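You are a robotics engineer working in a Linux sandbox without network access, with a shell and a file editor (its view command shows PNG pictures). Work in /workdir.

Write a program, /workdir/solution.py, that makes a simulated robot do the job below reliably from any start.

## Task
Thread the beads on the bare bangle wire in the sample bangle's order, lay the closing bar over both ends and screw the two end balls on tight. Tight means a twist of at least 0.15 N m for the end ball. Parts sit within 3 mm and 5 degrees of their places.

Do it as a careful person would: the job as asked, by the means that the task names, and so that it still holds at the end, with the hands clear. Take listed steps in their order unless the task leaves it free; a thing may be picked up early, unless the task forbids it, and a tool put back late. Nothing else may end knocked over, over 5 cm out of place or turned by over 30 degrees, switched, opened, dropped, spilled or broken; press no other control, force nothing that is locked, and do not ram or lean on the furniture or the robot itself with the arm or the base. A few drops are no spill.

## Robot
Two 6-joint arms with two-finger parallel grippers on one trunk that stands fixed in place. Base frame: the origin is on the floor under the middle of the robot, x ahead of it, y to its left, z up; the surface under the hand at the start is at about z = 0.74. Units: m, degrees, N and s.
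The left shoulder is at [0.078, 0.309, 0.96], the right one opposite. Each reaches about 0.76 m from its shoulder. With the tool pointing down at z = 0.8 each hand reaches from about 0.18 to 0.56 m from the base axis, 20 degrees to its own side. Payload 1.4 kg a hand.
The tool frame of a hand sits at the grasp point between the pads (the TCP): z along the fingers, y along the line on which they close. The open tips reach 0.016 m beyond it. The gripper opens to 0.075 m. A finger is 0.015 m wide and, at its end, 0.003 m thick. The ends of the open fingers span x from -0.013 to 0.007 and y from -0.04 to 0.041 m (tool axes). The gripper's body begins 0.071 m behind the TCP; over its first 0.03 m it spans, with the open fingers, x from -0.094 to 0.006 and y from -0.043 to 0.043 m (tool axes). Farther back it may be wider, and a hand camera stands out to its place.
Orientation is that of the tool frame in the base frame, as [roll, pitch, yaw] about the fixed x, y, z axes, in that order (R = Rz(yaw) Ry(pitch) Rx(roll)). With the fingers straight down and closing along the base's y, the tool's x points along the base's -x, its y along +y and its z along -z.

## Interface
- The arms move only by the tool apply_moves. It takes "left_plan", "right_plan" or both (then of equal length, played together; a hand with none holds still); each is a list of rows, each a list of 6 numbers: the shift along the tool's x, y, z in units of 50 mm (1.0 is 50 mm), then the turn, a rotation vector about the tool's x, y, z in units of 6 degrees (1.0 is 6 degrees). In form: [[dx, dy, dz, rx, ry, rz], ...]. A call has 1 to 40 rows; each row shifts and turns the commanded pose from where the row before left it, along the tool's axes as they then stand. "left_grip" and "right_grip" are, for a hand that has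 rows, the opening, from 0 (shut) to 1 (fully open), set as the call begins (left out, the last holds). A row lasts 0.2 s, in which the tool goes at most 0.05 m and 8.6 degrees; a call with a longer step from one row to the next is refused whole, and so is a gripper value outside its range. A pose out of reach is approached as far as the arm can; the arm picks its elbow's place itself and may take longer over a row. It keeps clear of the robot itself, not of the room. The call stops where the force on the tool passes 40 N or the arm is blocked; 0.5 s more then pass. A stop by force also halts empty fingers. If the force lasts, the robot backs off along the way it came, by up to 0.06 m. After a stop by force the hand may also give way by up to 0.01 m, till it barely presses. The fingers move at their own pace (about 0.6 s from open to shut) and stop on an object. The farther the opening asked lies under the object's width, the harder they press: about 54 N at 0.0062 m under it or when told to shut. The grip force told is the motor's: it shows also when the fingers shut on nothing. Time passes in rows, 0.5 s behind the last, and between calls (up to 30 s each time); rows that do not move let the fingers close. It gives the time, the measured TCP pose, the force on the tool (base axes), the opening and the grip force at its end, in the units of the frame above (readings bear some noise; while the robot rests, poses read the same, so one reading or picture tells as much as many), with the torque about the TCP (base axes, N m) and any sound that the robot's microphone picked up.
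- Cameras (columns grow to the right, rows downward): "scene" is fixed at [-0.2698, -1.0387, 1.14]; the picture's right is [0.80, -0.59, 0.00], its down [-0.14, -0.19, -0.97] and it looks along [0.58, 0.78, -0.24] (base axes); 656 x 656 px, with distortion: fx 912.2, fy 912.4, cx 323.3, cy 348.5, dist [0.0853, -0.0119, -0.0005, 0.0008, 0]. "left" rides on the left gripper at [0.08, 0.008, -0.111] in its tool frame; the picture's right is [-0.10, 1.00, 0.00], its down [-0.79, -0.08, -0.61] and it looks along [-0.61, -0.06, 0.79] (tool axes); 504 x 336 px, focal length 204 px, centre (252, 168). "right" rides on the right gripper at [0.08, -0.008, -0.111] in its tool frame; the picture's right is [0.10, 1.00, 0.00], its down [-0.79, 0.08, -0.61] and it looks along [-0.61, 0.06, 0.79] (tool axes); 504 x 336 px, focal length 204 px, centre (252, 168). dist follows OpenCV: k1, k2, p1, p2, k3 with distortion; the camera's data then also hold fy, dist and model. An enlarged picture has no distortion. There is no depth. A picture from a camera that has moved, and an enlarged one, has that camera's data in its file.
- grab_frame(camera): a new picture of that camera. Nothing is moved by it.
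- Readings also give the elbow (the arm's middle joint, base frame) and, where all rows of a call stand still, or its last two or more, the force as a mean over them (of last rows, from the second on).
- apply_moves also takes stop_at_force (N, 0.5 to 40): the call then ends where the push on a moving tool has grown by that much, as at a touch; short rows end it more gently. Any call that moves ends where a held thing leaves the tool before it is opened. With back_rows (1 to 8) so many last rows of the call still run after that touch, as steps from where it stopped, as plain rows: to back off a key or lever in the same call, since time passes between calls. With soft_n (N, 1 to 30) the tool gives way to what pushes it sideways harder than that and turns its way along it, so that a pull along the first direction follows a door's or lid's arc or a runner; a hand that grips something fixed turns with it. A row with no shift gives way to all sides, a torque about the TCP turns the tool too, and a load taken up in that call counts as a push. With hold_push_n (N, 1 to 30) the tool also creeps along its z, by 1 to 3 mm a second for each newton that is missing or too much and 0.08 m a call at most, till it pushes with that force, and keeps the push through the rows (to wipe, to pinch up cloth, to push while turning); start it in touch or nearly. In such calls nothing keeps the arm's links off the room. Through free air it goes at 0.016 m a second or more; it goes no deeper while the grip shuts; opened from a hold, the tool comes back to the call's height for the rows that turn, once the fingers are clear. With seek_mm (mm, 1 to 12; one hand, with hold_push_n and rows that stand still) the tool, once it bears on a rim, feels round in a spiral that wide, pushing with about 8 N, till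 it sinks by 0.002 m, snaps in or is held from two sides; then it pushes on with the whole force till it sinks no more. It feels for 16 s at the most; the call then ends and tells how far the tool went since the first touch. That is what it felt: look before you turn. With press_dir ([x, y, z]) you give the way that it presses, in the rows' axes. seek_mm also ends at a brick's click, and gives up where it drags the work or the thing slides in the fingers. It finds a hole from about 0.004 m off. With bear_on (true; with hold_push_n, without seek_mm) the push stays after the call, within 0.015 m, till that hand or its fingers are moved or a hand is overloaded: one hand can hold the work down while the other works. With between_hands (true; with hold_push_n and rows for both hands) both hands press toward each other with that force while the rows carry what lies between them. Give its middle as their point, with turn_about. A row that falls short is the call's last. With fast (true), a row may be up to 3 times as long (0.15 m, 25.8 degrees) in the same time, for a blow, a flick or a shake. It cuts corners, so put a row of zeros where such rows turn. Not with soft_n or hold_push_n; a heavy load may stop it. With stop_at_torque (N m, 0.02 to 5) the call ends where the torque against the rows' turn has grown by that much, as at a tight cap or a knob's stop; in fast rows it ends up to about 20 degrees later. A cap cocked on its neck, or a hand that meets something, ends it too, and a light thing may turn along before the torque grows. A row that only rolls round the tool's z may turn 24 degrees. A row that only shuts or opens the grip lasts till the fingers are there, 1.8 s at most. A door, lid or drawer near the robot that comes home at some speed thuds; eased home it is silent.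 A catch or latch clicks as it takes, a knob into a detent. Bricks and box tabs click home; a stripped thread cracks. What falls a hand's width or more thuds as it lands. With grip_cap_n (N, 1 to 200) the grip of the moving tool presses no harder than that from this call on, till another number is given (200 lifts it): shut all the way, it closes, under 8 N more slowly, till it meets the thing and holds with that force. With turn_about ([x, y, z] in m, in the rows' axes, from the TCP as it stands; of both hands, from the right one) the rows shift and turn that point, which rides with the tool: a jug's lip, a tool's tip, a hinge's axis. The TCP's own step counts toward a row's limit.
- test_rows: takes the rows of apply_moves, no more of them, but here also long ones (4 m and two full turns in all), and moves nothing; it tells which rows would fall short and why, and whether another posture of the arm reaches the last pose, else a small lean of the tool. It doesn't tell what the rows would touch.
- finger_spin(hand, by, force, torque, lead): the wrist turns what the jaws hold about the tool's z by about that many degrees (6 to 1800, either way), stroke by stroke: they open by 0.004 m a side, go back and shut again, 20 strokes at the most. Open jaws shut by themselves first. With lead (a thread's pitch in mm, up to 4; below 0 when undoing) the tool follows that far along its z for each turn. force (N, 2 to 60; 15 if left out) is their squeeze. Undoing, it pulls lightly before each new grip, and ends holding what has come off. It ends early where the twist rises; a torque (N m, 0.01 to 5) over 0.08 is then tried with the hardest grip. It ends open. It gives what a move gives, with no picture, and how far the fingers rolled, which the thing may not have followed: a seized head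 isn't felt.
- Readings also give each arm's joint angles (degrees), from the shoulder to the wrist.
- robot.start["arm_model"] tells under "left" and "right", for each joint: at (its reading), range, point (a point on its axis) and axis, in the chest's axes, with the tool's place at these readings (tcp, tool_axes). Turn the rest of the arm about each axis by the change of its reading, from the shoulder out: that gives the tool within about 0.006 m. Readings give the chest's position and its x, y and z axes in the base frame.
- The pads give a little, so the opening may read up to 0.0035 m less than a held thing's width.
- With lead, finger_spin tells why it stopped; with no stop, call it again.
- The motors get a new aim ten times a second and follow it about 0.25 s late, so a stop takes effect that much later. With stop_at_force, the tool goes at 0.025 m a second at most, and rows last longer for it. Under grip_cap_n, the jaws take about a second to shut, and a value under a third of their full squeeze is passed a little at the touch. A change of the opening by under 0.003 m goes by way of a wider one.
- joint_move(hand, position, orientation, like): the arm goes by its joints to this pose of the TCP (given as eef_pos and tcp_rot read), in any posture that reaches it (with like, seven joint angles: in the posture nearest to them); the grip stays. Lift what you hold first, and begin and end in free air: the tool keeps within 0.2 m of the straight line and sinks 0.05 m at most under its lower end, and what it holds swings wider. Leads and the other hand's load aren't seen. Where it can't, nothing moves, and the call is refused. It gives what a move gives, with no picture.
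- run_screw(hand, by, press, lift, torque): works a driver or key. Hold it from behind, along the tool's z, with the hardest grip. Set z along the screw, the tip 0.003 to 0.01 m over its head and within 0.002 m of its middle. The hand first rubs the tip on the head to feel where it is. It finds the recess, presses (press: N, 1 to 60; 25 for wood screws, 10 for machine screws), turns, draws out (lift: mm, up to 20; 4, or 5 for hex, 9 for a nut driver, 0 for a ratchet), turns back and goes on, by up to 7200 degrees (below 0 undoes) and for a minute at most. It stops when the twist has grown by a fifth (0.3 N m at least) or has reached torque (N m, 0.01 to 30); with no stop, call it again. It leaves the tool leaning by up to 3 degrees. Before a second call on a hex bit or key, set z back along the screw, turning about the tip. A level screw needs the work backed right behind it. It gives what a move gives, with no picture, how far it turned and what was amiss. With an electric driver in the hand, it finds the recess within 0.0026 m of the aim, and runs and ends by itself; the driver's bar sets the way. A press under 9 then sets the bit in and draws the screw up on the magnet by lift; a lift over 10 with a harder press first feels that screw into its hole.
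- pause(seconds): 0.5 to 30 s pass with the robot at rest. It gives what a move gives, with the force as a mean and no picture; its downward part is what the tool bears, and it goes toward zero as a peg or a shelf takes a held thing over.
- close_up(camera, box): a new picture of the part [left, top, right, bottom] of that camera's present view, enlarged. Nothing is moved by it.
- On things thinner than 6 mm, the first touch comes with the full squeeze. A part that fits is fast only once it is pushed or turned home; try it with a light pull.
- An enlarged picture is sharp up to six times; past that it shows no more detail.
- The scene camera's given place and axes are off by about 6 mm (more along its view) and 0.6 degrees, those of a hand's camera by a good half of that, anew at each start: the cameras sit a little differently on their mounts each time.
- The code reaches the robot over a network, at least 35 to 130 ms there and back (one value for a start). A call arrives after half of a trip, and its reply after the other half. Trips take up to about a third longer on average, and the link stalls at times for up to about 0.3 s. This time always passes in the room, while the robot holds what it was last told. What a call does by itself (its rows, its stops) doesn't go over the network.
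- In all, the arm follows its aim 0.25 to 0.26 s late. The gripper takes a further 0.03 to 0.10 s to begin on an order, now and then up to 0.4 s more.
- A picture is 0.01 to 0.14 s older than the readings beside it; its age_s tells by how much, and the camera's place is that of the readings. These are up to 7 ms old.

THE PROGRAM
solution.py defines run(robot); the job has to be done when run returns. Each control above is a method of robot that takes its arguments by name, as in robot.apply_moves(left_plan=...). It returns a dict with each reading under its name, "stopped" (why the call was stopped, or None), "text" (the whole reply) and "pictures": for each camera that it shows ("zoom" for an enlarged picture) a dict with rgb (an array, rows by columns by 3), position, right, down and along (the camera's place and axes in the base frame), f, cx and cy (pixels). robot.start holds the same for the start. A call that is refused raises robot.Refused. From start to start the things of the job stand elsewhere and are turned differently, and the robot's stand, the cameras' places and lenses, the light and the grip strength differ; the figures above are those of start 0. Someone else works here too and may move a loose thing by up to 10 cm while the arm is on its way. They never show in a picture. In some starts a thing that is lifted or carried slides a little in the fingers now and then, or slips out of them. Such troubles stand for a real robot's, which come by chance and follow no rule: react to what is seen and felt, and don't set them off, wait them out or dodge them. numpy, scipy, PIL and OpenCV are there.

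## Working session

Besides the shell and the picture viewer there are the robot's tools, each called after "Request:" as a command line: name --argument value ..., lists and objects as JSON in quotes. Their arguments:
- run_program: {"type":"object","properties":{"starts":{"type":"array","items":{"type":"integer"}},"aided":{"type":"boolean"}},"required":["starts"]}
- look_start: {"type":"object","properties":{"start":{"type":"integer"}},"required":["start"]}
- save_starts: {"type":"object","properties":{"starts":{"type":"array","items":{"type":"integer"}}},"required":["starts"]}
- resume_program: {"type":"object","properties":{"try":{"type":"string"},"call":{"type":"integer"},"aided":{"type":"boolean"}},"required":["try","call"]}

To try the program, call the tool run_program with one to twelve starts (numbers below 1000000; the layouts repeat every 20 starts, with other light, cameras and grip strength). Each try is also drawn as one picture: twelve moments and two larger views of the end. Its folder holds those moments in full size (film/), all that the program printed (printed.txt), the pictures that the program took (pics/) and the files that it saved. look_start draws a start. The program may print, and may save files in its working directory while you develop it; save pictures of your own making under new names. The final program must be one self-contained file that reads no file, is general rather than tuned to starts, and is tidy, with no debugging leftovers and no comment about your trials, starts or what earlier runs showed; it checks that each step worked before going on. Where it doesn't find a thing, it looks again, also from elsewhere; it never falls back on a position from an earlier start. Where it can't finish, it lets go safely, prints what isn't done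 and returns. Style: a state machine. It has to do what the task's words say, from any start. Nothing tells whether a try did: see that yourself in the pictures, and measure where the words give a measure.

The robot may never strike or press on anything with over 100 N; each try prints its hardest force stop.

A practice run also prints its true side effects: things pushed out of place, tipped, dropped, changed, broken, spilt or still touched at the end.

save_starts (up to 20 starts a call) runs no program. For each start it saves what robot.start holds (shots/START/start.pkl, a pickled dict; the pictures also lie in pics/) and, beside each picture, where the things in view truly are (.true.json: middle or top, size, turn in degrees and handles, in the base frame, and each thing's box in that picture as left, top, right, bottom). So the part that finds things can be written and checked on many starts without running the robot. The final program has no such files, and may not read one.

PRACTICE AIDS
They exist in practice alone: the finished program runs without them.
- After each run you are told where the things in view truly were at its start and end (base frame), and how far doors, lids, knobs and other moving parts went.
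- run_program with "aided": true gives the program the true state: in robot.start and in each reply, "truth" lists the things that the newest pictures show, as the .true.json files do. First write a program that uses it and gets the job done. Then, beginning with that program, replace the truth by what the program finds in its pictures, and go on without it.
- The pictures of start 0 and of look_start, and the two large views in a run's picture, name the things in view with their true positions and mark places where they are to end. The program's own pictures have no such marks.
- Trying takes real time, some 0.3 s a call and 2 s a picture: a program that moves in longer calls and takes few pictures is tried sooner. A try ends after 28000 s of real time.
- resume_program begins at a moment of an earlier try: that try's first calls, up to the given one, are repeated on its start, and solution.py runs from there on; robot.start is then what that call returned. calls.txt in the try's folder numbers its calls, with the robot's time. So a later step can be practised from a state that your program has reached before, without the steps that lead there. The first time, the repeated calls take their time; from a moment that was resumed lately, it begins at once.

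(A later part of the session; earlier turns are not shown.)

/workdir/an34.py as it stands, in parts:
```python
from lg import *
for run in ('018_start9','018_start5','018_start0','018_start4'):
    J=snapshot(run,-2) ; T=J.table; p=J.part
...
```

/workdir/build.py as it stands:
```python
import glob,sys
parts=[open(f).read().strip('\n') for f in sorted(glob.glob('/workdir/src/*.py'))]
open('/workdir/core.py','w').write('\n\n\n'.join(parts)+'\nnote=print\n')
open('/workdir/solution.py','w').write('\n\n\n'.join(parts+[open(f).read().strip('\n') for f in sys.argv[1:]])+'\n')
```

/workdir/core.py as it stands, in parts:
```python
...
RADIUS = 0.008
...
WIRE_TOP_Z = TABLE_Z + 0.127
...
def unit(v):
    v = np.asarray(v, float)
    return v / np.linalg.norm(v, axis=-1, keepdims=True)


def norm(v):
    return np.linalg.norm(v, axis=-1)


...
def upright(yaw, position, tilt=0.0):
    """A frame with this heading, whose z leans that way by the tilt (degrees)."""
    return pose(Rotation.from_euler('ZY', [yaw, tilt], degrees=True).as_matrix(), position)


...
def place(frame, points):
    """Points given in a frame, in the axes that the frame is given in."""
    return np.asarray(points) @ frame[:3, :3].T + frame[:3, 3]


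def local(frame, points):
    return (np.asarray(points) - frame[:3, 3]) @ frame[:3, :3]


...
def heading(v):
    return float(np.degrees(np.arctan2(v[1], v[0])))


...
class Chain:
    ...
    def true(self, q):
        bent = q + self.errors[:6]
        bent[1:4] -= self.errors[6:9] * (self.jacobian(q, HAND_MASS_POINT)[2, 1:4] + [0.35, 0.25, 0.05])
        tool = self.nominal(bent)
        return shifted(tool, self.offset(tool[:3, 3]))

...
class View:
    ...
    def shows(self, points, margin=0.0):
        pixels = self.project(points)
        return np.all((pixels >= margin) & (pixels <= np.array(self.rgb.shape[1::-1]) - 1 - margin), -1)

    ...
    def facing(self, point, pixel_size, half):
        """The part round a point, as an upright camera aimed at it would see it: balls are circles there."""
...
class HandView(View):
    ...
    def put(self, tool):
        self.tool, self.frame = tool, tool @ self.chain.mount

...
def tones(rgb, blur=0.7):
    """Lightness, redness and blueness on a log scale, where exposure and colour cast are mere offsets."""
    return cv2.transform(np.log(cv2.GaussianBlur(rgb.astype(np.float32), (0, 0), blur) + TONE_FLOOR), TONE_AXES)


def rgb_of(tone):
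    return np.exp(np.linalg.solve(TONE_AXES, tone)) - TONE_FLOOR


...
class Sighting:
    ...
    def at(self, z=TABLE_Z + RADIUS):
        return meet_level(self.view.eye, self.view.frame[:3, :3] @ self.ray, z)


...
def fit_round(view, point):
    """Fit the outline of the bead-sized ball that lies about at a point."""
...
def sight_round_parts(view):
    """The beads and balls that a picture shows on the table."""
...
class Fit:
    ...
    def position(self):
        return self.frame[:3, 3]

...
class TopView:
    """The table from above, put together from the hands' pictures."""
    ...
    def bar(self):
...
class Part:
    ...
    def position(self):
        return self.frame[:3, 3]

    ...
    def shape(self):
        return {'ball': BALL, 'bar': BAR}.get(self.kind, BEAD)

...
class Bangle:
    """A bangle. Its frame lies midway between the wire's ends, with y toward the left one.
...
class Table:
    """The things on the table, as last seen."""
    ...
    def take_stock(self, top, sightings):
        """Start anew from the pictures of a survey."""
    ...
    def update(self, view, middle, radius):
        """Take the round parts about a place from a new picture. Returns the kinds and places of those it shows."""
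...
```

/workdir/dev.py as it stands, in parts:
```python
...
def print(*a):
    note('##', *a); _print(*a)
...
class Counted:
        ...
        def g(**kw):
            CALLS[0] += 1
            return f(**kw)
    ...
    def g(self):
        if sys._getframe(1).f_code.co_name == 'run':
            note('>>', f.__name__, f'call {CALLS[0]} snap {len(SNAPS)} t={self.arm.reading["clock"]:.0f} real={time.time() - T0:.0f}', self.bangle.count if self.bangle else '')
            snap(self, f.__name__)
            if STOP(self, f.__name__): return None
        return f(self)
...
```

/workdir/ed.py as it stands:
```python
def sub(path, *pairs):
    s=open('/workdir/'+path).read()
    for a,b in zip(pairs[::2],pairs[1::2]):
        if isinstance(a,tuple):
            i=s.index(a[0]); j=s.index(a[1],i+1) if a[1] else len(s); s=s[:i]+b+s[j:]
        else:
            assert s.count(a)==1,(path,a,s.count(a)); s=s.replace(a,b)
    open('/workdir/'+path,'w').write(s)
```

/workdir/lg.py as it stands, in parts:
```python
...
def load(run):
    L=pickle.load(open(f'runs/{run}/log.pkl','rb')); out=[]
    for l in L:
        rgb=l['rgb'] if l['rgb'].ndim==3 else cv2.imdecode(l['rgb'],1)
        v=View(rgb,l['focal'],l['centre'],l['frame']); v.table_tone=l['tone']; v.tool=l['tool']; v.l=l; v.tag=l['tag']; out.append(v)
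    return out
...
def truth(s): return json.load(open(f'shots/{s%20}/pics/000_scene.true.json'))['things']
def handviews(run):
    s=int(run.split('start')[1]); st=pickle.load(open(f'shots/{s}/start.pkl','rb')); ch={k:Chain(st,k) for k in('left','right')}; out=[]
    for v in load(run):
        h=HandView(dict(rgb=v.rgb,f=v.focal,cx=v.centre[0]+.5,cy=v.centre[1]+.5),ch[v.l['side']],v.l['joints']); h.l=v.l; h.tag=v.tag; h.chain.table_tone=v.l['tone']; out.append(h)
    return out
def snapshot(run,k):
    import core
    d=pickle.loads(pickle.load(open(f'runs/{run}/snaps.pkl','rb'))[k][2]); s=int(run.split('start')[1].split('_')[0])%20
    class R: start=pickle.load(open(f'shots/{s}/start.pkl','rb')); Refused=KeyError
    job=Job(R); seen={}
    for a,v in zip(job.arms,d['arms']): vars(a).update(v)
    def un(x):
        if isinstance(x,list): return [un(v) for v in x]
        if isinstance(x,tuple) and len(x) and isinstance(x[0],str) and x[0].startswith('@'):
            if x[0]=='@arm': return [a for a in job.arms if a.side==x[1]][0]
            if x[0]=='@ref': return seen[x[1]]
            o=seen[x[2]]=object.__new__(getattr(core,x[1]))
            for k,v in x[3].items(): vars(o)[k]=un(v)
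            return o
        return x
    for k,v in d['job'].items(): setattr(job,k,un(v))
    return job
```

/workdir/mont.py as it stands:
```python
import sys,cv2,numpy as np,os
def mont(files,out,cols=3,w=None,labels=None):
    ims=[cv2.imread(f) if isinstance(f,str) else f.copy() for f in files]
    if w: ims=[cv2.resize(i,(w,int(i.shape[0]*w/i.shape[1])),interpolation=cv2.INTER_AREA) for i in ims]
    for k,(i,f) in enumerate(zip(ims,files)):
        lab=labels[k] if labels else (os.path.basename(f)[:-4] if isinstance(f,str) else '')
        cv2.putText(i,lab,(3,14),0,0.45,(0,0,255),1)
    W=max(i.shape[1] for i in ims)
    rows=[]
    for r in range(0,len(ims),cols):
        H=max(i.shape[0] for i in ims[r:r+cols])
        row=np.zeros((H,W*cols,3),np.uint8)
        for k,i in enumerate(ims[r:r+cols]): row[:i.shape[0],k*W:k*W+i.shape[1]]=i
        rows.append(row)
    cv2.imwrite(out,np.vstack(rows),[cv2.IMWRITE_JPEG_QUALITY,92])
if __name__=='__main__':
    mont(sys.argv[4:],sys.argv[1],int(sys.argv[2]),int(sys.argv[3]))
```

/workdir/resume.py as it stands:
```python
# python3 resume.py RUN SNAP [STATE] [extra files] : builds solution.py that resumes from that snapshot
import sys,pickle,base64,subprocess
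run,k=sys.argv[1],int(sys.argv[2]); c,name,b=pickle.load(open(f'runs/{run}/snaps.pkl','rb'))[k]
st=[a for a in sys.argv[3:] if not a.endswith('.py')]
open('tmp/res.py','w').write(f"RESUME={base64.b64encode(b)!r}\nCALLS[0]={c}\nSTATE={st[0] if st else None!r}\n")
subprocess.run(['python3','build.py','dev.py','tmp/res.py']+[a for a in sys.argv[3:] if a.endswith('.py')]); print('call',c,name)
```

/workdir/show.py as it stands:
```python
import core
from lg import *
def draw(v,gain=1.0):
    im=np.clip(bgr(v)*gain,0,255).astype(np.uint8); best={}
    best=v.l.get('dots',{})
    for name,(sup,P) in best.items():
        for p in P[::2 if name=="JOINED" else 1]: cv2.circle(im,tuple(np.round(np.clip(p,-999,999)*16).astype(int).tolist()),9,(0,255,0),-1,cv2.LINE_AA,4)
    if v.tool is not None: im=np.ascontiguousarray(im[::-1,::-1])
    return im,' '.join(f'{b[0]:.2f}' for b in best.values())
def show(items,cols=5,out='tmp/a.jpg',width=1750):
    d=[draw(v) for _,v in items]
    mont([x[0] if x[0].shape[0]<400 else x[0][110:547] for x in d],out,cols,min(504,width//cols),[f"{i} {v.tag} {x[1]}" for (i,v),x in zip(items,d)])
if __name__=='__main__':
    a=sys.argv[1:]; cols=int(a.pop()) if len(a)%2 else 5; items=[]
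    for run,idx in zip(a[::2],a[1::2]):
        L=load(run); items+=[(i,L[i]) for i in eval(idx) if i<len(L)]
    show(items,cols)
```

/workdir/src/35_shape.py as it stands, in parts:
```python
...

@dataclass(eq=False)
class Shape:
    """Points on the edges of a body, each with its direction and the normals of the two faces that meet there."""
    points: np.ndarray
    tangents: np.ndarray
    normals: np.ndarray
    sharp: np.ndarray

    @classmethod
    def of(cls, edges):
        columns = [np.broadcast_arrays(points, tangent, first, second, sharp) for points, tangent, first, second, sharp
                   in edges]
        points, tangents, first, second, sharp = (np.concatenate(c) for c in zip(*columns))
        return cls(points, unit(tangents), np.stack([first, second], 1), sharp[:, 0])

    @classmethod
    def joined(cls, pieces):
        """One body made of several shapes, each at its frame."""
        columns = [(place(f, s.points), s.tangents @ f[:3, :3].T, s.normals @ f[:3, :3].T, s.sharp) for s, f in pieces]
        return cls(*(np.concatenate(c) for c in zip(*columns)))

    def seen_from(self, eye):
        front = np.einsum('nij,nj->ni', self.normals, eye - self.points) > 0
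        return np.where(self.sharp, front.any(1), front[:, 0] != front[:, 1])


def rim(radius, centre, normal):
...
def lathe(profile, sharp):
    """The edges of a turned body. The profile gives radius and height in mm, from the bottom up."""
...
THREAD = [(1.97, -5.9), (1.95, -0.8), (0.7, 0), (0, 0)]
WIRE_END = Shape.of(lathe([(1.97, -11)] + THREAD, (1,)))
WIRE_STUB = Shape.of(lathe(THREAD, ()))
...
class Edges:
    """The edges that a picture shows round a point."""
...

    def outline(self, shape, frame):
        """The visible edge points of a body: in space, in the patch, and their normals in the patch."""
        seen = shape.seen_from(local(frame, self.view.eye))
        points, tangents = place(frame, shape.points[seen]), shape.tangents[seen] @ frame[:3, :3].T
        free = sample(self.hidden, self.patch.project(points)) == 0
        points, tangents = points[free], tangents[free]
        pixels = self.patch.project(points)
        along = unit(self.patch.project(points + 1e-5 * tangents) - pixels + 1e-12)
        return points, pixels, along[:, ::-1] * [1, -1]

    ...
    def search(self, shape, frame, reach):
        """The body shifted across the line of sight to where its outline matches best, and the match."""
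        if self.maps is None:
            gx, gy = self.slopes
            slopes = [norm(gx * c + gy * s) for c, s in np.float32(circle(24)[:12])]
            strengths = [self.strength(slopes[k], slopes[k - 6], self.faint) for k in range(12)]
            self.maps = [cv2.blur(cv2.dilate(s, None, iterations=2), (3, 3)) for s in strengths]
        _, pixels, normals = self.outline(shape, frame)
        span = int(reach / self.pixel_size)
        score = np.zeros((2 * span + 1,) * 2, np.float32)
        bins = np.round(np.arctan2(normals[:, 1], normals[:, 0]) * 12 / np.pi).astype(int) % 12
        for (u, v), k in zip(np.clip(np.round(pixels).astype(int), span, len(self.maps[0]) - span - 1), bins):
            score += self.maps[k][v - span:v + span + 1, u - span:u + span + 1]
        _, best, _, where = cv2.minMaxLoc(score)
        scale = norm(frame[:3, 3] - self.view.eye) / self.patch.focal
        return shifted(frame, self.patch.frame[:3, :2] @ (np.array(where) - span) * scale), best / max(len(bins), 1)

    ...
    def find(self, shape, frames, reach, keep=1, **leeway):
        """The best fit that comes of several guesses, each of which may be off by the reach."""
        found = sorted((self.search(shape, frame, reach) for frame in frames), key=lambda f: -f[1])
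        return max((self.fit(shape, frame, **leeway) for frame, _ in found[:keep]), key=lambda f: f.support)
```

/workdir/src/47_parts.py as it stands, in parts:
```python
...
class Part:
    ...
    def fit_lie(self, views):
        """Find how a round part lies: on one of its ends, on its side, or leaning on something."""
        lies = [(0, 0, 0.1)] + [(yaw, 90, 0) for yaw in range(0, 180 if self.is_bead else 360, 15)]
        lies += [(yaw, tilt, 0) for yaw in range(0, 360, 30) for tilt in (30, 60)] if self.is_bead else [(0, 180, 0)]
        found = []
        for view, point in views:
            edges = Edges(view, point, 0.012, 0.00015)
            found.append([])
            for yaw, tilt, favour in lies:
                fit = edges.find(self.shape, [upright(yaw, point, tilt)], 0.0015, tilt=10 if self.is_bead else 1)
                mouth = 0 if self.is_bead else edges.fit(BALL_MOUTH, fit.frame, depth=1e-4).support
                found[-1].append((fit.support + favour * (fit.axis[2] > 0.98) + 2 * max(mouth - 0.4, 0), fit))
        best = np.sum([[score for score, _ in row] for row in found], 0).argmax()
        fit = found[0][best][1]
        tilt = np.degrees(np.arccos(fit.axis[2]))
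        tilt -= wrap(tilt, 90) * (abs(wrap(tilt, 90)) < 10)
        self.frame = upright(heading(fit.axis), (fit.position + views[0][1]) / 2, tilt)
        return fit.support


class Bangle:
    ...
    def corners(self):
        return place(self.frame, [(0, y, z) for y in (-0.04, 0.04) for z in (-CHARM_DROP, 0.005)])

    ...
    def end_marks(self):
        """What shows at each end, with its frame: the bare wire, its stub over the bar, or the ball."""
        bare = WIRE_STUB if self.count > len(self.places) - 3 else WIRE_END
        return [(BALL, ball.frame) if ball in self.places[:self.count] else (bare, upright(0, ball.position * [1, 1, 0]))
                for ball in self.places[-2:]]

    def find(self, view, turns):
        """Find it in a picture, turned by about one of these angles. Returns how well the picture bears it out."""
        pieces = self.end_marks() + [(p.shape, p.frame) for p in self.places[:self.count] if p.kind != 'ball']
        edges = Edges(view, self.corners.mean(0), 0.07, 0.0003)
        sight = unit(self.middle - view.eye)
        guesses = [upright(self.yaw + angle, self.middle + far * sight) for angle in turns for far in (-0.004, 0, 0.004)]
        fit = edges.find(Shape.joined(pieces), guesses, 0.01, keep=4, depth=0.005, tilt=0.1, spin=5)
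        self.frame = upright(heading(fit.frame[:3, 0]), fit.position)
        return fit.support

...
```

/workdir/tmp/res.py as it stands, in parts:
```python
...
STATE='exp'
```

View /workdir/tmp/a.jpg

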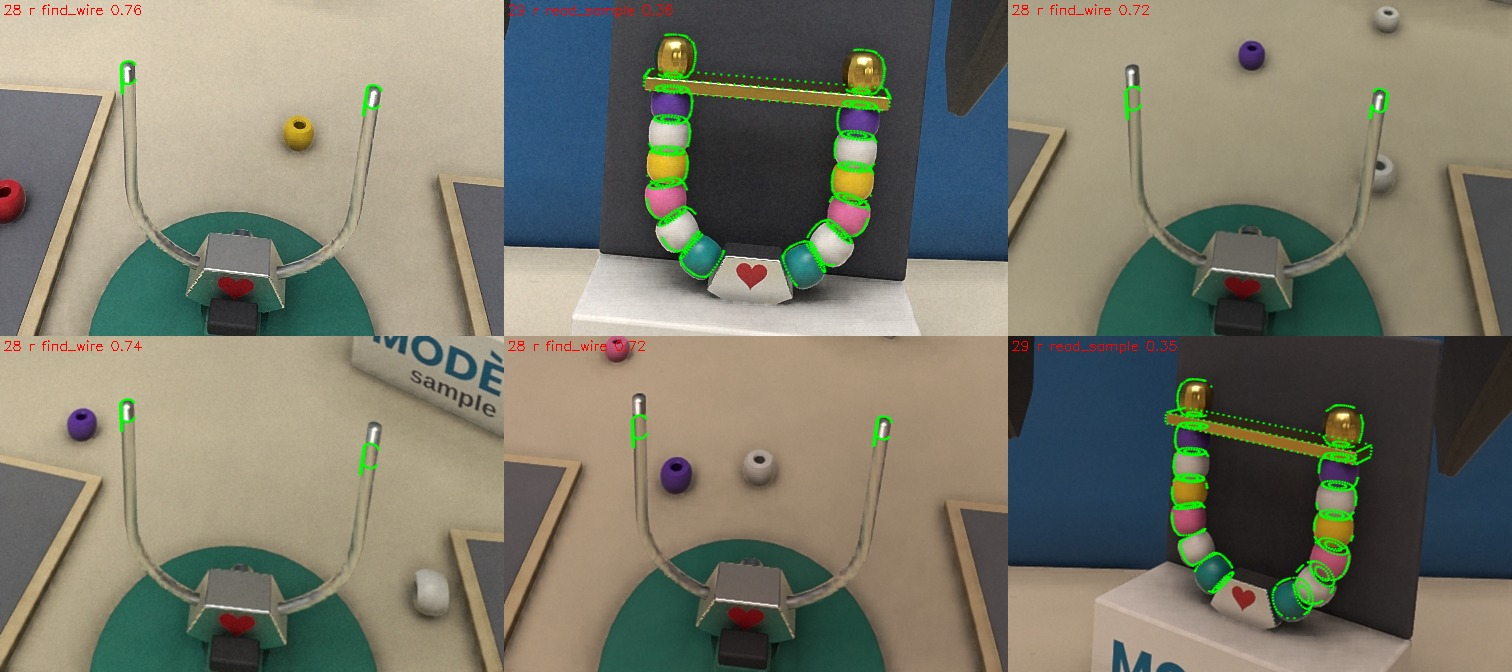

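```bash
cd /workdir
python3 - <<'EOF'
from ed import sub
sub('src/35_shape.py',
('    """Points on the edges of a body','    def seen_from'), '''    """Points on the edges of a body, each with its direction and the normals of the two faces that meet there.

    Edges that are not solid must be missing in a picture: they mark where a rod has ended.
    """
    points: np.ndarray
    tangents: np.ndarray
    normals: np.ndarray
    sharp: np.ndarray
    solid: np.ndarray

    @classmethod
    def of(cls, edges, missing=()):
        columns = [np.broadcast_arrays(*edge, i < len(edges)) for i, edge in enumerate([*edges, *missing])]
        points, tangents, first, second, sharp, solid = (np.concatenate(c) for c in zip(*columns))
        return cls(points, unit(tangents), np.stack([first, second], 1), sharp[:, 0], solid[:, 0])

    @classmethod
    def joined(cls, pieces):
        """One body made of several shapes, each at its frame."""
        columns = [(place(f, s.points), s.tangents @ f[:3, :3].T, s.normals @ f[:3, :3].T, s.sharp, s.solid)
                   for s, f in pieces]
        return cls(*(np.concatenate(c) for c in zip(*columns)))

''',
('WIRE_END = ','\n\n\n@dataclass'), '''WIRE_END = Shape.of(lathe([(1.97, -11)] + THREAD, (1,)), missing=lathe([(1.97, 1), (1.97, 6)], ()))
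WIRE_STUB = Shape.of(lathe(THREAD, ()))''',
'''    def outline(self, shape, frame):
        """The visible edge points of a body: in space, in the patch, and their normals in the patch."""
        seen = shape.seen_from(local(frame, self.view.eye))
''','''    def outline(self, shape, frame, solid=True):
        """The visible edge points of a body: in space, in the patch, and their normals in the patch."""
        seen = shape.seen_from(local(frame, self.view.eye)) & (shape.solid == solid)
''',
('        _, pixels, normals = self.outline(shape, frame)\n        span','        _, best, _, where'),
'''        span, count = int(reach / self.pixel_size), 1
        score = np.zeros((2 * span + 1,) * 2, np.float32)
        for solid, tally in ((True, np.add), (False, np.subtract)):
            _, pixels, normals = self.outline(shape, frame, solid)
            count += solid * len(pixels)
            bins = np.round(np.arctan2(normals[:, 1], normals[:, 0]) * 12 / np.pi).astype(int) % 12
            for (u, v), k in zip(np.clip(np.round(pixels).astype(int), span, len(self.maps[0]) - span - 1), bins):
                tally(score, self.maps[k][v - span:v + span + 1, u - span:u + span + 1], out=score)
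''',
'best / max(len(bins), 1)','best / count')
EOF
python3 build.py; cat > an35.py <<'EOF'
from lg import *
for run in ['019_start0','019_start1','019_start6','019_start15','018_start0','018_start4','018_start5','018_start9']:
    L=load(run); v=L[28]; s=int(run.split('start')[1])
    f=[f for f in v.l['fits']]; 
    mid=np.mean([x[1][:3,3] for x in f],0) if f[0][0]!='JOINED' else max(f,key=lambda x:x[2])[1][:3,3]
    for off in ([0,0,0],[.003,-.002,0],[-.003,.003,0]):
        b=Bangle(upright(0,np.r_[mid[:2],WIRE_TOP_Z]+off)); t=time.time()
        sup=b.find(v,range(-60,61,4)); print(run,round(sup,2),b.middle*1e3,round(b.yaw,1),round(time.time()-t,1),end=' | ')
    print()
EOF
python3 an35.py
```

```text
019_start0 0.77 [493.44 -46.62 868.60] 0.1 0.6 | 019_start0 0.77 [493.45 -46.62 868.59] 0.2 0.6 | 019_start0 0.76 [493.44 -46.62 868.59] 0.1 0.4 | 
019_start1 0.7 [493.66 -47.71 866.60] -0.0 0.4 | 019_start1 0.71 [493.67 -47.71 866.59] -0.0 0.4 | 019_start1 0.7 [493.66 -47.72 866.61] -0.0 0.4 | 
019_start6 0.71 [542.13 -50.57 866.49] -0.2 0.4 | 019_start6 0.72 [542.12 -50.56 866.49] -0.2 0.3 | 019_start6 0.68 [541.92 -50.28 865.61] -2.1 0.4 | 
019_start15 0.7 [ 493.04 -100.24  867.28] -0.1 0.4 | 019_start15 0.7 [ 493.02 -100.24  867.28] -0.2 0.4 | 019_start15 0.66 [492.81 -99.93 866.35] -2.2 0.3 | 
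018_start0 0.71 [492.87 -46.74 867.50] 0.1 0.4 | 018_start0 0.72 [492.87 -46.74 867.50] 0.1 0.4 | 018_start0 0.71 [492.85 -46.74 867.50] 0.1 0.4 | 
018_start4 0.58 [ 496.79  100.57  863.91] 0.3 0.5 | 018_start4 0.68 [ 501.35  101.84  873.36] 26.8 0.5 | 018_start4 0.58 [ 496.82  100.55  863.86] 0.4 0.4 | 
018_start5 0.74 [497.01 -50.25 865.89] -0.3 0.6 | 018_start5 0.74 [497.01 -50.25 865.89] -0.3 0.6 | 018_start5 0.73 [497.00 -50.25 865.89] -0.3 0.6 | 
018_start9 0.65 [494.65 -46.69 866.28] 0.0 0.6 | 018_start9 0.65 [494.66 -46.69 866.28] 0.0 0.6 | 018_start9 0.62 [494.61 -46.71 866.32] 0.0 0.6 | 
```

```bash
cd /workdir && python3 - <<'EOF'
from ed import sub
sub('src/35_shape.py','WIRE_STUB = Shape.of(lathe(THREAD, ()))','WIRE_STUB = Shape.of(lathe(THREAD, ()))\nWIRE_PIECE = Shape.of(lathe([(1.97, -1), (1.97, 1)], ()))')
sub('src/47_parts.py',("        pieces = self.end_marks() +","        return fit.support"),'''        pieces = self.end_marks() + [(p.shape if i < self.count else WIRE_PIECE, p.frame)
                                     for i, p in enumerate(self.places[:-2])]
        edges = Edges(view, self.corners.mean(0), 0.07, 0.00025)
        sight = unit(self.middle - view.eye)
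        for angles, step, reach in ((turns, 0.004, 0.01), (range(-3, 4), 0.0015, 0.003)):
            guesses = [upright(self.yaw + angle, self.middle + k * step * sight) for angle in angles for k in (-1, 0, 1)]
            fit = edges.find(Shape.joined(pieces), guesses, reach, keep=2, depth=0.005, tilt=0.1, spin=5)
            self.frame = upright(heading(fit.frame[:3, 0]), fit.position)
''')
EOF
python3 build.py; python3 an35.py
```

```text
019_start0 0.84 [493.46 -46.65 868.59] 0.4 1.1 | 019_start0 0.84 [493.46 -46.65 868.60] 0.4 1.0 | 019_start0 0.84 [493.45 -46.65 868.60] 0.4 1.0 | 
019_start1 0.77 [493.67 -47.73 866.58] 0.1 1.0 | 019_start1 0.77 [493.67 -47.73 866.58] 0.1 1.0 | 019_start1 0.78 [493.67 -47.73 866.59] 0.1 1.0 | 
019_start6 0.79 [542.11 -50.56 866.45] -0.2 1.0 | 019_start6 0.79 [542.12 -50.56 866.45] -0.1 1.0 | 019_start6 0.79 [542.11 -50.55 866.44] -0.2 1.0 | 
019_start15 0.77 [ 493.03 -100.25  867.24] -0.0 1.0 | 019_start15 0.78 [ 493.04 -100.24  867.24] -0.1 1.0 | 019_start15 0.77 [ 493.03 -100.25  867.24] -0.0 1.0 | 
018_start0 0.86 [492.84 -46.74 867.52] 0.3 1.0 | 018_start0 0.86 [492.84 -46.74 867.51] 0.3 1.0 | 018_start0 0.85 [492.83 -46.74 867.52] 0.3 1.0 | 
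018_start4 0.68 [ 493.88   99.99  866.20] 0.0 1.0 | 018_start4 0.68 [ 493.88   99.98  866.21] 0.0 1.0 | 018_start4 0.67 [ 493.87   99.99  866.21] 0.0 1.0 | 
018_start5 0.79 [496.98 -50.31 865.88] 0.1 1.0 | 018_start5 0.8 [496.98 -50.30 865.87] 0.1 1.0 | 018_start5 0.79 [496.98 -50.30 865.88] 0.1 1.0 | 
018_start9 0.69 [494.61 -46.71 866.30] 0.2 1.0 | 018_start9 0.7 [494.62 -46.71 866.29] 0.2 1.0 | 018_start9 0.7 [494.61 -46.71 866.30] 0.2 1.0 | 
```

```bash
cd /workdir && grep -n "inspect \|pick \|##\|set \|held" runs/019_start1/trace.txt | grep -v ">>" | cut -c1-170 | head -24; python3 show.py 019_start1 "[30,31,35,36,37,38,39,40,41,42,43,44]" 4
```

```text
8:[31] inspect end ball 0.783 [ 392.42  166.48  747.11] [-0.00  0.00 -1.00]
11:[31] pick left [-26.09 130.00   0.00] [  1.89   0.00  11.20] 0.032
16:[35] held 0.392 [ 2.86  0.60  8.48] [-0.00  0.00  0.00] 0.015
18:[35] set [ 1.57  1.02  8.85]
21:[37] inspect end ball 0.467 [ 341.10    1.49  753.12] [-0.53 -0.85  0.00]
24:[37] pick left [  68.66  145.00  180.00] [  0.22   0.00  11.20] 0.032
29:[41] held 0.571 [  1.65   0.34  11.62] [-0.00  0.00  0.00] 0.015
34:[42] held 0.592 [  1.64   0.35  11.62] [-0.00  0.00  0.00] 0.015
38:[43] held 0.612 [  1.64   0.29  11.62] [-0.00  0.00  0.00] 0.015
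44:[45] ## start_ball: the end ball has not caught the thread
47:[46] held 0.633 [  1.65   0.34  11.64] [-0.00  0.00  0.00] 0.015
52:[47] held 0.622 [  1.69   0.33  11.67] [-0.00  0.00  0.00] 0.015
56:[48] held 0.602 [  1.69   0.34  11.67] [-0.00  0.00  0.00] 0.015
62:[50] ## start_ball: the end ball has not caught the thread
65:[51] held 0.551 [  1.73   0.37  11.71] [-0.00  0.00 -0.00] 0.015
70:[52] held 0.541 [  1.75   0.34  11.72] [-0.00  0.00  0.00] 0.015
74:[53] held 0.531 [  1.74   0.34  11.72] [-0.00  0.00  0.00] 0.015
80:[55] ## start_ball: the end ball has not caught the thread
83:[55] set [ 2.87 -5.22  3.59]
86:[57] inspect end ball 0.864 [ 345.51 -205.91  748.11] [ 0.00  0.00  1.00]
89:[57] pick right [ 19.72 140.00  -0.00] [  1.83   0.00  11.20] 0.032
94:[61] held 0.86 [ 1.21 -0.06 10.56] [ 0.00 -0.00 -0.00] 0.015
99:[62] ## line_up: the ends of the wire are not seen clearly
102:[63] held 0.84 [ 1.23 -0.08 10.58] [ 0.00  0.00 -0.00] 0.015
```

View /workdir/tmp/a.jpg

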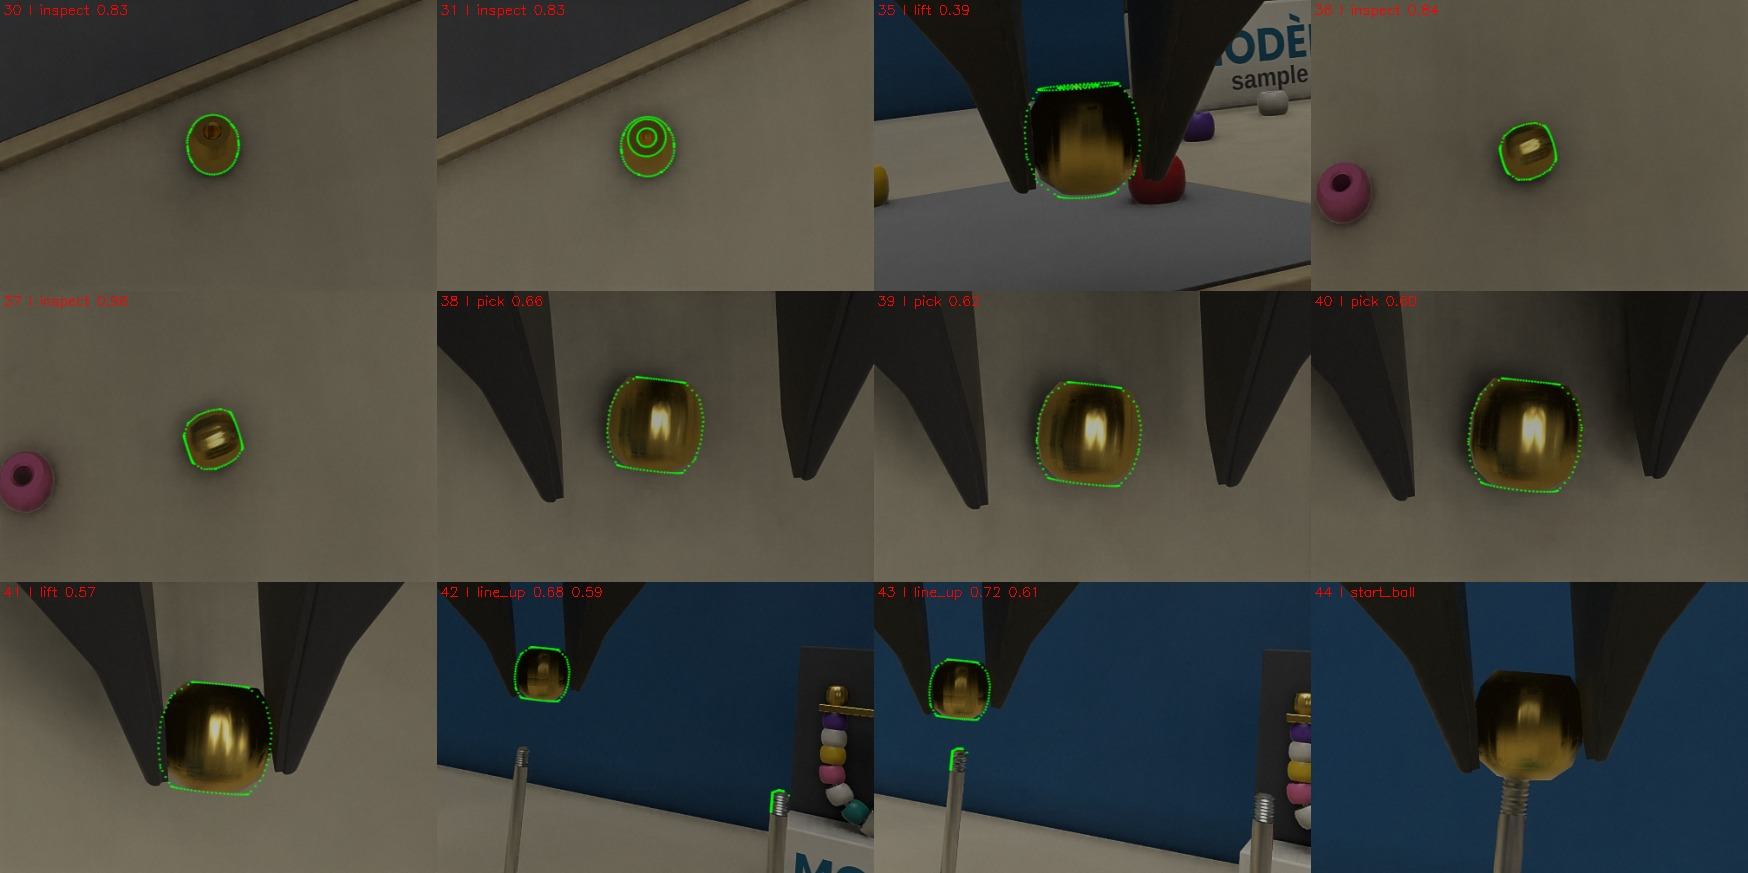

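```bash
cd /workdir && grep -n -A6 ">> drag" runs/019_start6/trace.txt | cut -c1-170 | head -24; python3 show.py 019_start6 "[30,31,32,33,35,36]" 3
```

```text
10:[30] >> drag call 54 snap 6 t=82 real=126 0
11-[30] drag left [-13.17 112.00  90.00]
12-[31]   fit 0.859 [-2.35  0.64 -1.25]
13-[32]   on [-0.44 -1.63 -1.60]
14-[33]   off [-1.92 -1.26 -8.08]
15-[33] >> choose call 69 snap 7 t=105 real=160 0
16-[33] >> inspect call 69 snap 8 t=105 real=160 0
--
24:[36] >> drag call 76 snap 13 t=114 real=177 0
25-[36] drag left [ -3.22 112.00  90.00]
26-[37]   fit 0.888 [-1.87  2.15 -1.13]
27-[38]   on [-0.18  0.35 -2.37]
28-[39]   off [-2.24  1.26 -8.30]
29-[39] >> choose call 87 snap 14 t=132 real=206 0
30-[39] >> inspect call 87 snap 15 t=132 real=206 0
--
38:[42] >> drag call 94 snap 20 t=142 real=222 0
39-[42] drag left [-13.17 112.00  90.00]
40-[43]   fit 0.675 [-0.74 -0.48 -0.40]
41-[44]   on [ 0.28 -0.00 -2.52]
42-[45]   off [ -3.67  -0.60 -12.13]
43-[45] >> choose call 109 snap 21 t=163 real=254 0
44-[45] >> inspect call 109 snap 22 t=163 real=254 0
```

View /workdir/tmp/a.jpg

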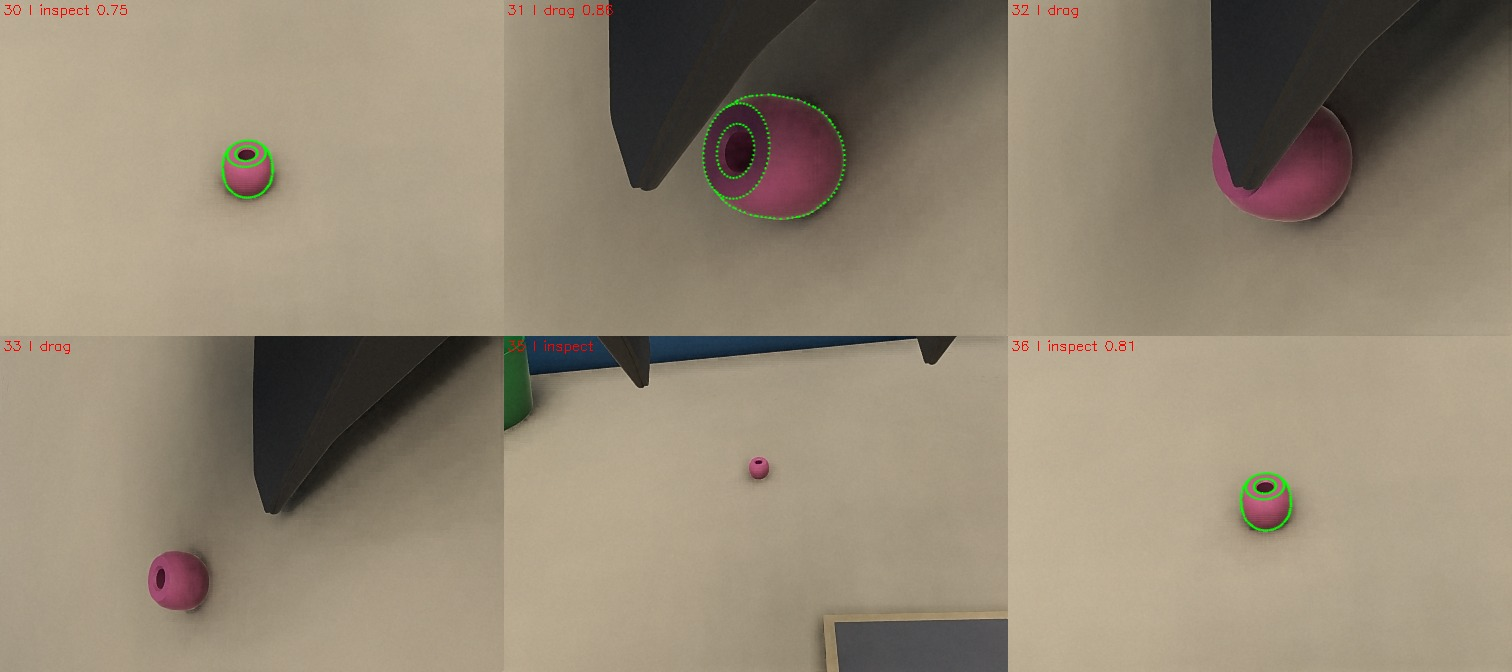

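```bash
cd /workdir && cat an32.py; grep -n "inspect \|##" runs/019_start15/trace.txt | grep -v ">>" | cut -c1-170 | head -8; python3 show.py 018_start0 "[201]" 019_start15 "[30,31,32,33,34]" 3
```

```text
from lg import *
for s in (1,2,3,6,7,8,11,15,16,17):
    V,S=pickle.load(open(f'tmp/c14_{s}.pkl','rb')); t=time.time()
    S=[g for v in V[:28] for g in sight_round_parts(v)]
    T=Table(); T.take_stock(TopView(V[:28],.075),S); T.bangle=Bangle(upright(0,np.r_[T.stand.middle[:2],WIRE_TOP_Z]))
    from collections import Counter
    print(s,T.stand.middle,T.sample.middle,round(T.sample.yaw),len(T.boards),dict(Counter(p.kind for p in T.parts)),round(time.time()-t,1))
    arms=list(dict.fromkeys(v.chain for v in V)); out=[]
    for p in T.parts:
        if p.kind in('red','blue','orange'): continue
        T.bangle.count=12 if p.kind=='bar' else (13 if p.kind=='ball' else 0)+(p.position[1]<0)
        t=time.time(); g=plan_grasp(arms,T,p)
        out.append(f"{p.kind[:3]}:"+('NONE' if not g else f"{g.arm.side[0]}{round(np.degrees(np.arctan2(-g.frame[0,2],-g.frame[2,2])))}/{g.delivery(T.bangle)}")+(f'({time.time()-t:.0f}s)' if time.time()-t>2 else ''))
    print('   ',' '.join(out))
8:[30] inspect end ball 0 [ 332.11  214.17  747.50] [ 0.00  0.00  1.00]
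9:[31] ## inspect: the end ball is not where it was
13:[33] inspect end ball 0.254 [ 513.60  306.82  740.76] [ 0.49  0.87 -0.00]
14:[34] ## inspect: the end ball is not where it was
18:[36] inspect end ball 0.284 [ 550.21  377.39  744.94] [-0.00 -0.00  1.00]
19:[37] ## inspect: the end ball is not where it was
23:[38] inspect end ball 0 [ 506.21  305.56  747.50] [ 0.00  0.00  1.00]
24:[39] ## inspect: the end ball is not where it was
```

View /workdir/tmp/a.jpg

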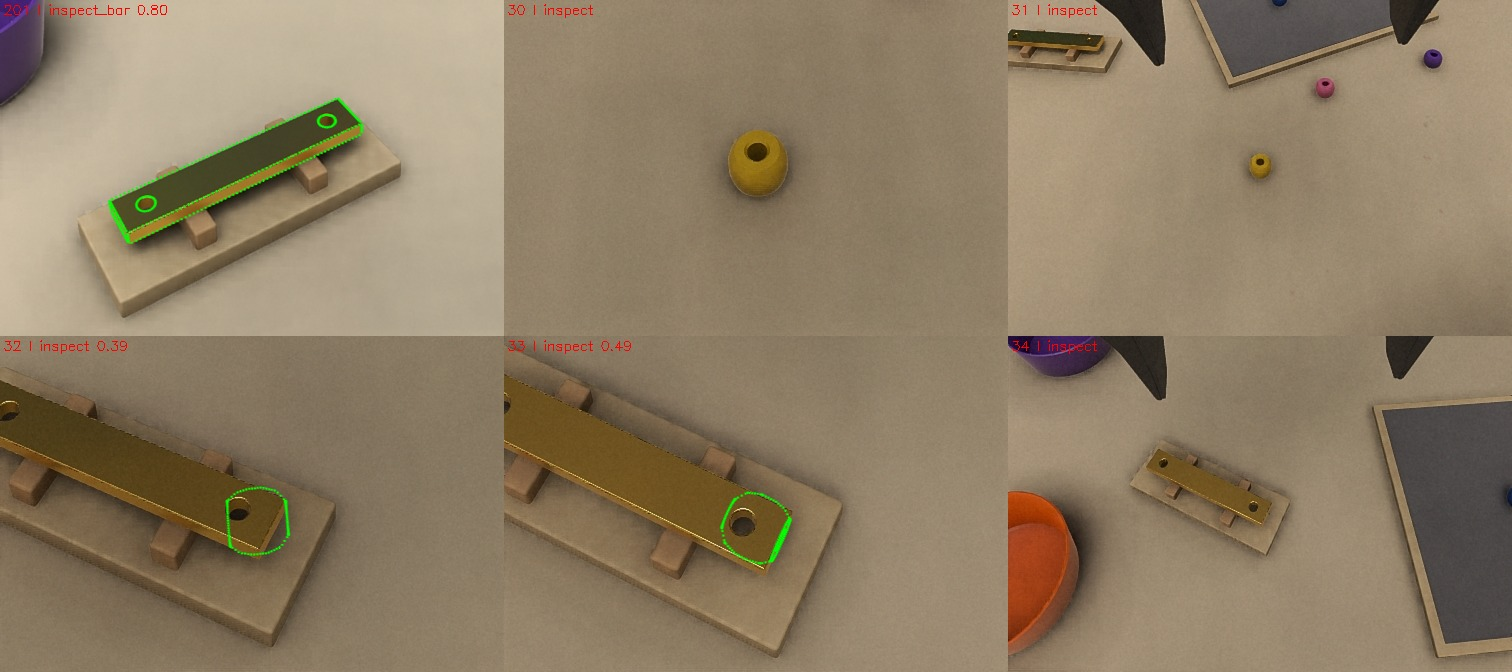

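```bash
cd /workdir && cat > mkcache.py <<'EOF'
from lg import *
import os
from multiprocessing import Pool
def go(run):
    f=f'tmp/sv_{run}.pkl'
    if os.path.exists(f): return
    s=int(run.split('start')[1])
    if run.startswith('014'): V=pickle.load(open(f'tmp/c14_{s}.pkl','rb'))[0][:28]
    else:
        V=handviews(run)[:28]
        d=pickle.loads(pickle.load(open(f'runs/{run}/snaps.pkl','rb'))[1][2])
        for v in V:
            vars(v.chain).update({k:x for k,x in d['arms'][v.chain.side=='right'].items()}); v.put(v.chain.true(v.joints))
    pickle.dump(V,open(f,'wb'))
if __name__=='__main__':
    runs=[os.path.basename(r) for p in sys.argv[1:] for r in glob.glob(f'runs/{p}*')]
    Pool(2).map(go,runs)
EOF
sed -i "s|st=pickle.load(open(f'shots/{s}/start.pkl','rb')); ch|st=pickle.load(open(f'shots/{s%20}/start.pkl','rb')); ch|" lg.py
python3 mkcache.py 014 018 019; cat > an36.py <<'EOF'
from lg import *
from multiprocessing import Pool
def go(f):
    V=pickle.load(open(f,'rb')); s=int(f.split('start')[1][:-4]); t=time.time()
    S=[g for v in V for g in sight_round_parts(v)]
    T=Table(); top=TopView(V,.075); T.take_stock(top,S)
    tr=[(x['name'].replace(' bead','').replace('end ','').replace('closing ',''),np.array(x['centre'])) for x in truth(s)]
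    out=[]
    for k,c in tr:
        if not any(p.kind==k and norm(p.position-c)<.014 for p in T.parts): out.append(f'MISS {k} {c}')
    for p in T.parts:
        if not any(p.kind==k and norm(p.position-c)<.014 for k,c in tr) and p.kind not in('red','blue','orange'):
            near=[(g.kind,round(g.roundness,2),round(g.free,2),round(g.distance,2)) for g in S if norm(g.at()-p.position)<.01]
            out.append(f'GHOST {p.kind} {p.position.round(3).tolist()} near={[k for k,c in tr if norm(p.position-c)<(.06 if k=="bar" else .015)]} {near}')
    return f"{f[7:-4]} {time.time()-t:.0f}s "+'\n      '.join(out).replace('np.float64','')
for r in Pool(2).imap(go,sorted(glob.glob('tmp/sv_'+(sys.argv[1] if len(sys.argv)>1 else '')+'*.pkl'))): print(r)
EOF
OMP_NUM_THREADS=1 python3 an36.py
```

```text
014_start1 11s 
014_start11 11s GHOST ball [0.429, 0.213, 0.747] near=['yellow'] [('yellow', (0.46), (1.0), (0.45)), ('yellow', (0.74), (1.0), (0.38)), ('yellow', (0.96), (1.0), (0.44)), ('ball', (0.72), (1.0), (0.73)), ('yellow', (0.58), (1.0), (0.53)), ('yellow', (0.65), (1.0), (0.54)), ('yellow', (0.62), (1.0), (0.58))]
014_start15 11s GHOST ball [0.332, 0.215, 0.747] near=['yellow'] [('yellow', (0.89), (1.0), (0.42)), ('ball', (0.96), (1.0), (0.4)), ('yellow', (0.92), (1.0), (0.51)), ('yellow', (0.82), (1.0), (0.56))]
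014_start16 12s 
014_start17 11s MISS bead dish [ 0.53  0.52  0.76]
      GHOST ball [0.378, -0.148, 0.747] near=['yellow'] [('yellow', (0.78), (1.0), (0.66)), ('yellow', (0.92), (1.0), (0.46)), ('yellow', (0.83), (1.0), (0.5)), ('yellow', (0.79), (1.0), (0.51)), ('yellow', (0.85), (1.0), (0.47)), ('ball', (1.0), (1.0), (0.42))]
014_start2 11s GHOST ball [0.353, -0.057, 0.747] near=['yellow'] [('yellow', (0.78), (1.0), (0.58)), ('yellow', (0.99), (1.0), (0.41)), ('yellow', (0.96), (1.0), (0.43)), ('yellow', (0.75), (1.0), (0.46)), ('yellow', (0.76), (1.0), (0.48)), ('yellow', (0.83), (1.0), (0.36)), ('ball', (0.99), (1.0), (0.42)), ('yellow', (0.89), (1.0), (0.42))]
014_start3 10s MISS bare bangle wire [ 0.50  0.05  0.82]
014_start6 10s GHOST ball [0.341, -0.069, 0.747] near=['yellow'] [('yellow', (0.88), (1.0), (0.57)), ('yellow', (0.99), (1.0), (0.43)), ('yellow', (0.9), (1.0), (0.45)), ('yellow', (0.74), (1.0), (0.51)), ('ball', (1.0), (1.0), (0.42)), ('ball', (0.96), (1.0), (0.42))]
014_start7 11s GHOST ball [0.684, -0.323, 0.747] near=['yellow'] [('ball', (0.82), (1.0), (0.9)), ('ball', (0.82), (1.0), (0.93)), ('yellow', (0.62), (1.0), (0.52)), ('yellow', (0.79), (1.0), (0.42)), ('yellow', (0.93), (1.0), (0.51)), ('yellow', (0.82), (1.0), (0.57)), ('yellow', (0.89), (1.0), (0.61))]
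014_start8 11s GHOST ball [0.296, -0.036, 0.747] near=['yellow'] [('yellow', (0.82), (1.0), (0.54)), ('yellow', (0.93), (1.0), (0.44)), ('yellow', (0.88), (1.0), (0.49)), ('ball', (0.9), (1.0), (0.41))]
018_start0 11s 
018_start4 11s 
018_start5 10s GHOST ball [0.471, -0.441, 0.747] near=['yellow'] [('yellow', (0.89), (1.0), (0.83)), ('yellow', (0.83), (1.0), (0.84)), ('ball', (0.99), (1.0), (0.92)), ('yellow', (0.94), (1.0), (0.49)), ('yellow', (1.0), (1.0), (0.39))]
018_start9 10s MISS bead dish [ 0.48  0.52  0.76]
019_start0 10s GHOST ball [0.417, 0.025, 0.747] near=['yellow'] [('yellow', (0.86), (1.0), (0.55)), ('yellow', (1.0), (1.0), (0.46)), ('yellow', (0.92), (1.0), (0.41)), ('yellow', (0.86), (1.0), (0.45)), ('yellow', (0.67), (1.0), (0.61)), ('yellow', (0.79), (1.0), (0.49)), ('yellow', (0.9), (1.0), (0.4)), ('yellow', (0.86), (1.0), (0.44)), ('yellow', (0.69), (1.0), (0.45)), ('ball', (0.76), (1.0), (0.45))]
019_start1 11s 
019_start15 11s GHOST ball [0.332, 0.214, 0.747] near=['yellow'] [('yellow', (0.94), (1.0), (0.42)), ('ball', (0.94), (1.0), (0.41)), ('yellow', (0.88), (1.0), (0.51)), ('yellow', (0.83), (1.0), (0.56))]
019_start6 10s GHOST ball [0.34, -0.069, 0.747] near=['yellow'] [('yellow', (0.78), (1.0), (0.57)), ('yellow', (0.9), (1.0), (0.44)), ('yellow', (0.9), (1.0), (0.45)), ('yellow', (0.72), (1.0), (0.51)), ('yellow', (0.92), (1.0), (0.42)), ('ball', (0.97), (1.0), (0.42))]
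```

```bash
cd /workdir && cat > an37.py <<'EOF'
from lg import *
from multiprocessing import Pool
def feats(v,c):
    g=fit_round(v,c)
    if g.roundness<.5 or norm(g.at()-c)>.012 or g.kind not in('yellow','ball'): return None
    p=v.facing(g.at(),RADIUS/32,40); im=tones(p.rgb,1.0)[norm(p.pixels()-40)<26]
    t=np.median(im,0); r=rgb_of(t)/rgb_of(v.table_tone)
    px=p.rgb[norm(p.pixels()-40)<26].astype(float)/rgb_of(v.table_tone)
    return [r[2]/r[1], r[0]/r[1], r[1], np.percentile(px[:,2]/np.maximum(px[:,1],1e-3),20), (t-v.table_tone)[2], im[:,0].std(), RADIUS*v.focal/norm(c-v.eye)]
def go(f):
    V=pickle.load(open(f,'rb')); s=int(f.split('start')[1][:-4]); out={'yellow bead':[],'end ball':[]}
    for x in truth(s):
        if x['name'] in out:
            c=np.array(x['centre'])
            for v in V:
                if v.shows(c,10):
                    r=feats(v,c)
                    if r: out[x['name']].append(r)
    return f,out,rgb_of(V[0].table_tone)
for f,o,tt in Pool(2).imap(go,sorted(glob.glob('tmp/sv_*.pkl'))):
    print(f[7:-4].ljust(12),tt.round(),*[f"{k[:3]} "+' '.join(f'{np.min(np.array(v)[:,j]):.2f}/{np.median(np.array(v)[:,j]):.2f}/{np.max(np.array(v)[:,j]):.2f}' for j in(0,3,2)) for k,v in o.items()],sep=' | ')
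EOF
OMP_NUM_THREADS=1 python3 an37.py
```

```text
014_start1   | [ 107.00  100.00   84.00] | yel 0.19/0.24/0.31 0.12/0.18/0.25 0.52/0.68/0.82 | end 0.39/0.43/0.49 0.30/0.35/0.39 0.50/0.59/0.65
014_start11  | [ 190.00  175.00  144.00] | yel 0.25/0.27/0.35 0.14/0.22/0.26 0.64/0.79/0.98 | end 0.44/0.47/0.53 0.32/0.39/0.45 0.40/0.51/0.59Traceback (most recent call last):
  File "/workdir/an37.py", line 21, in <module>
    print(f[7:-4].ljust(12),tt.round(),*[f"{k[:3]} "+' '.join(f'{np.min(np.array(v)[:,j]):.2f}/{np.median(np.array(v)[:,j]):.2f}/{np.max(np.array(v)[:,j]):.2f}' for j in(0,3,2)) for k,v in o.items()],sep=' | ')
                                                     ~~~~~~~~^^^^^^^^^^^^^^^^^^^^^^^^^^^^^^^^^^^^^^^^^^^^^^^^^^^^^^^^^^^^^^^^^^^^^^^^^^^^^^^^^^^^^^^^^^^^^^^^^^^^^^^^^^^^^^^^^^^^
  File "/workdir/an37.py", line 21, in <genexpr>
    print(f[7:-4].ljust(12),tt.round(),*[f"{k[:3]} "+' '.join(f'{np.min(np.array(v)[:,j]):.2f}/{np.median(np.array(v)[:,j]):.2f}/{np.max(np.array(v)[:,j]):.2f}' for j in(0,3,2)) for k,v in o.items()],sep=' | ')
                                                                        ~~~~~~~~~~~^^^^^
IndexError: too many indices for array: array is 1-dimensional, but 2 were indexed
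Exception ignored in: <function Pool.__del__ at 0x7f24ea891120>
Traceback (most recent call last):
OSError: [Errno 9] Bad file descriptor
```

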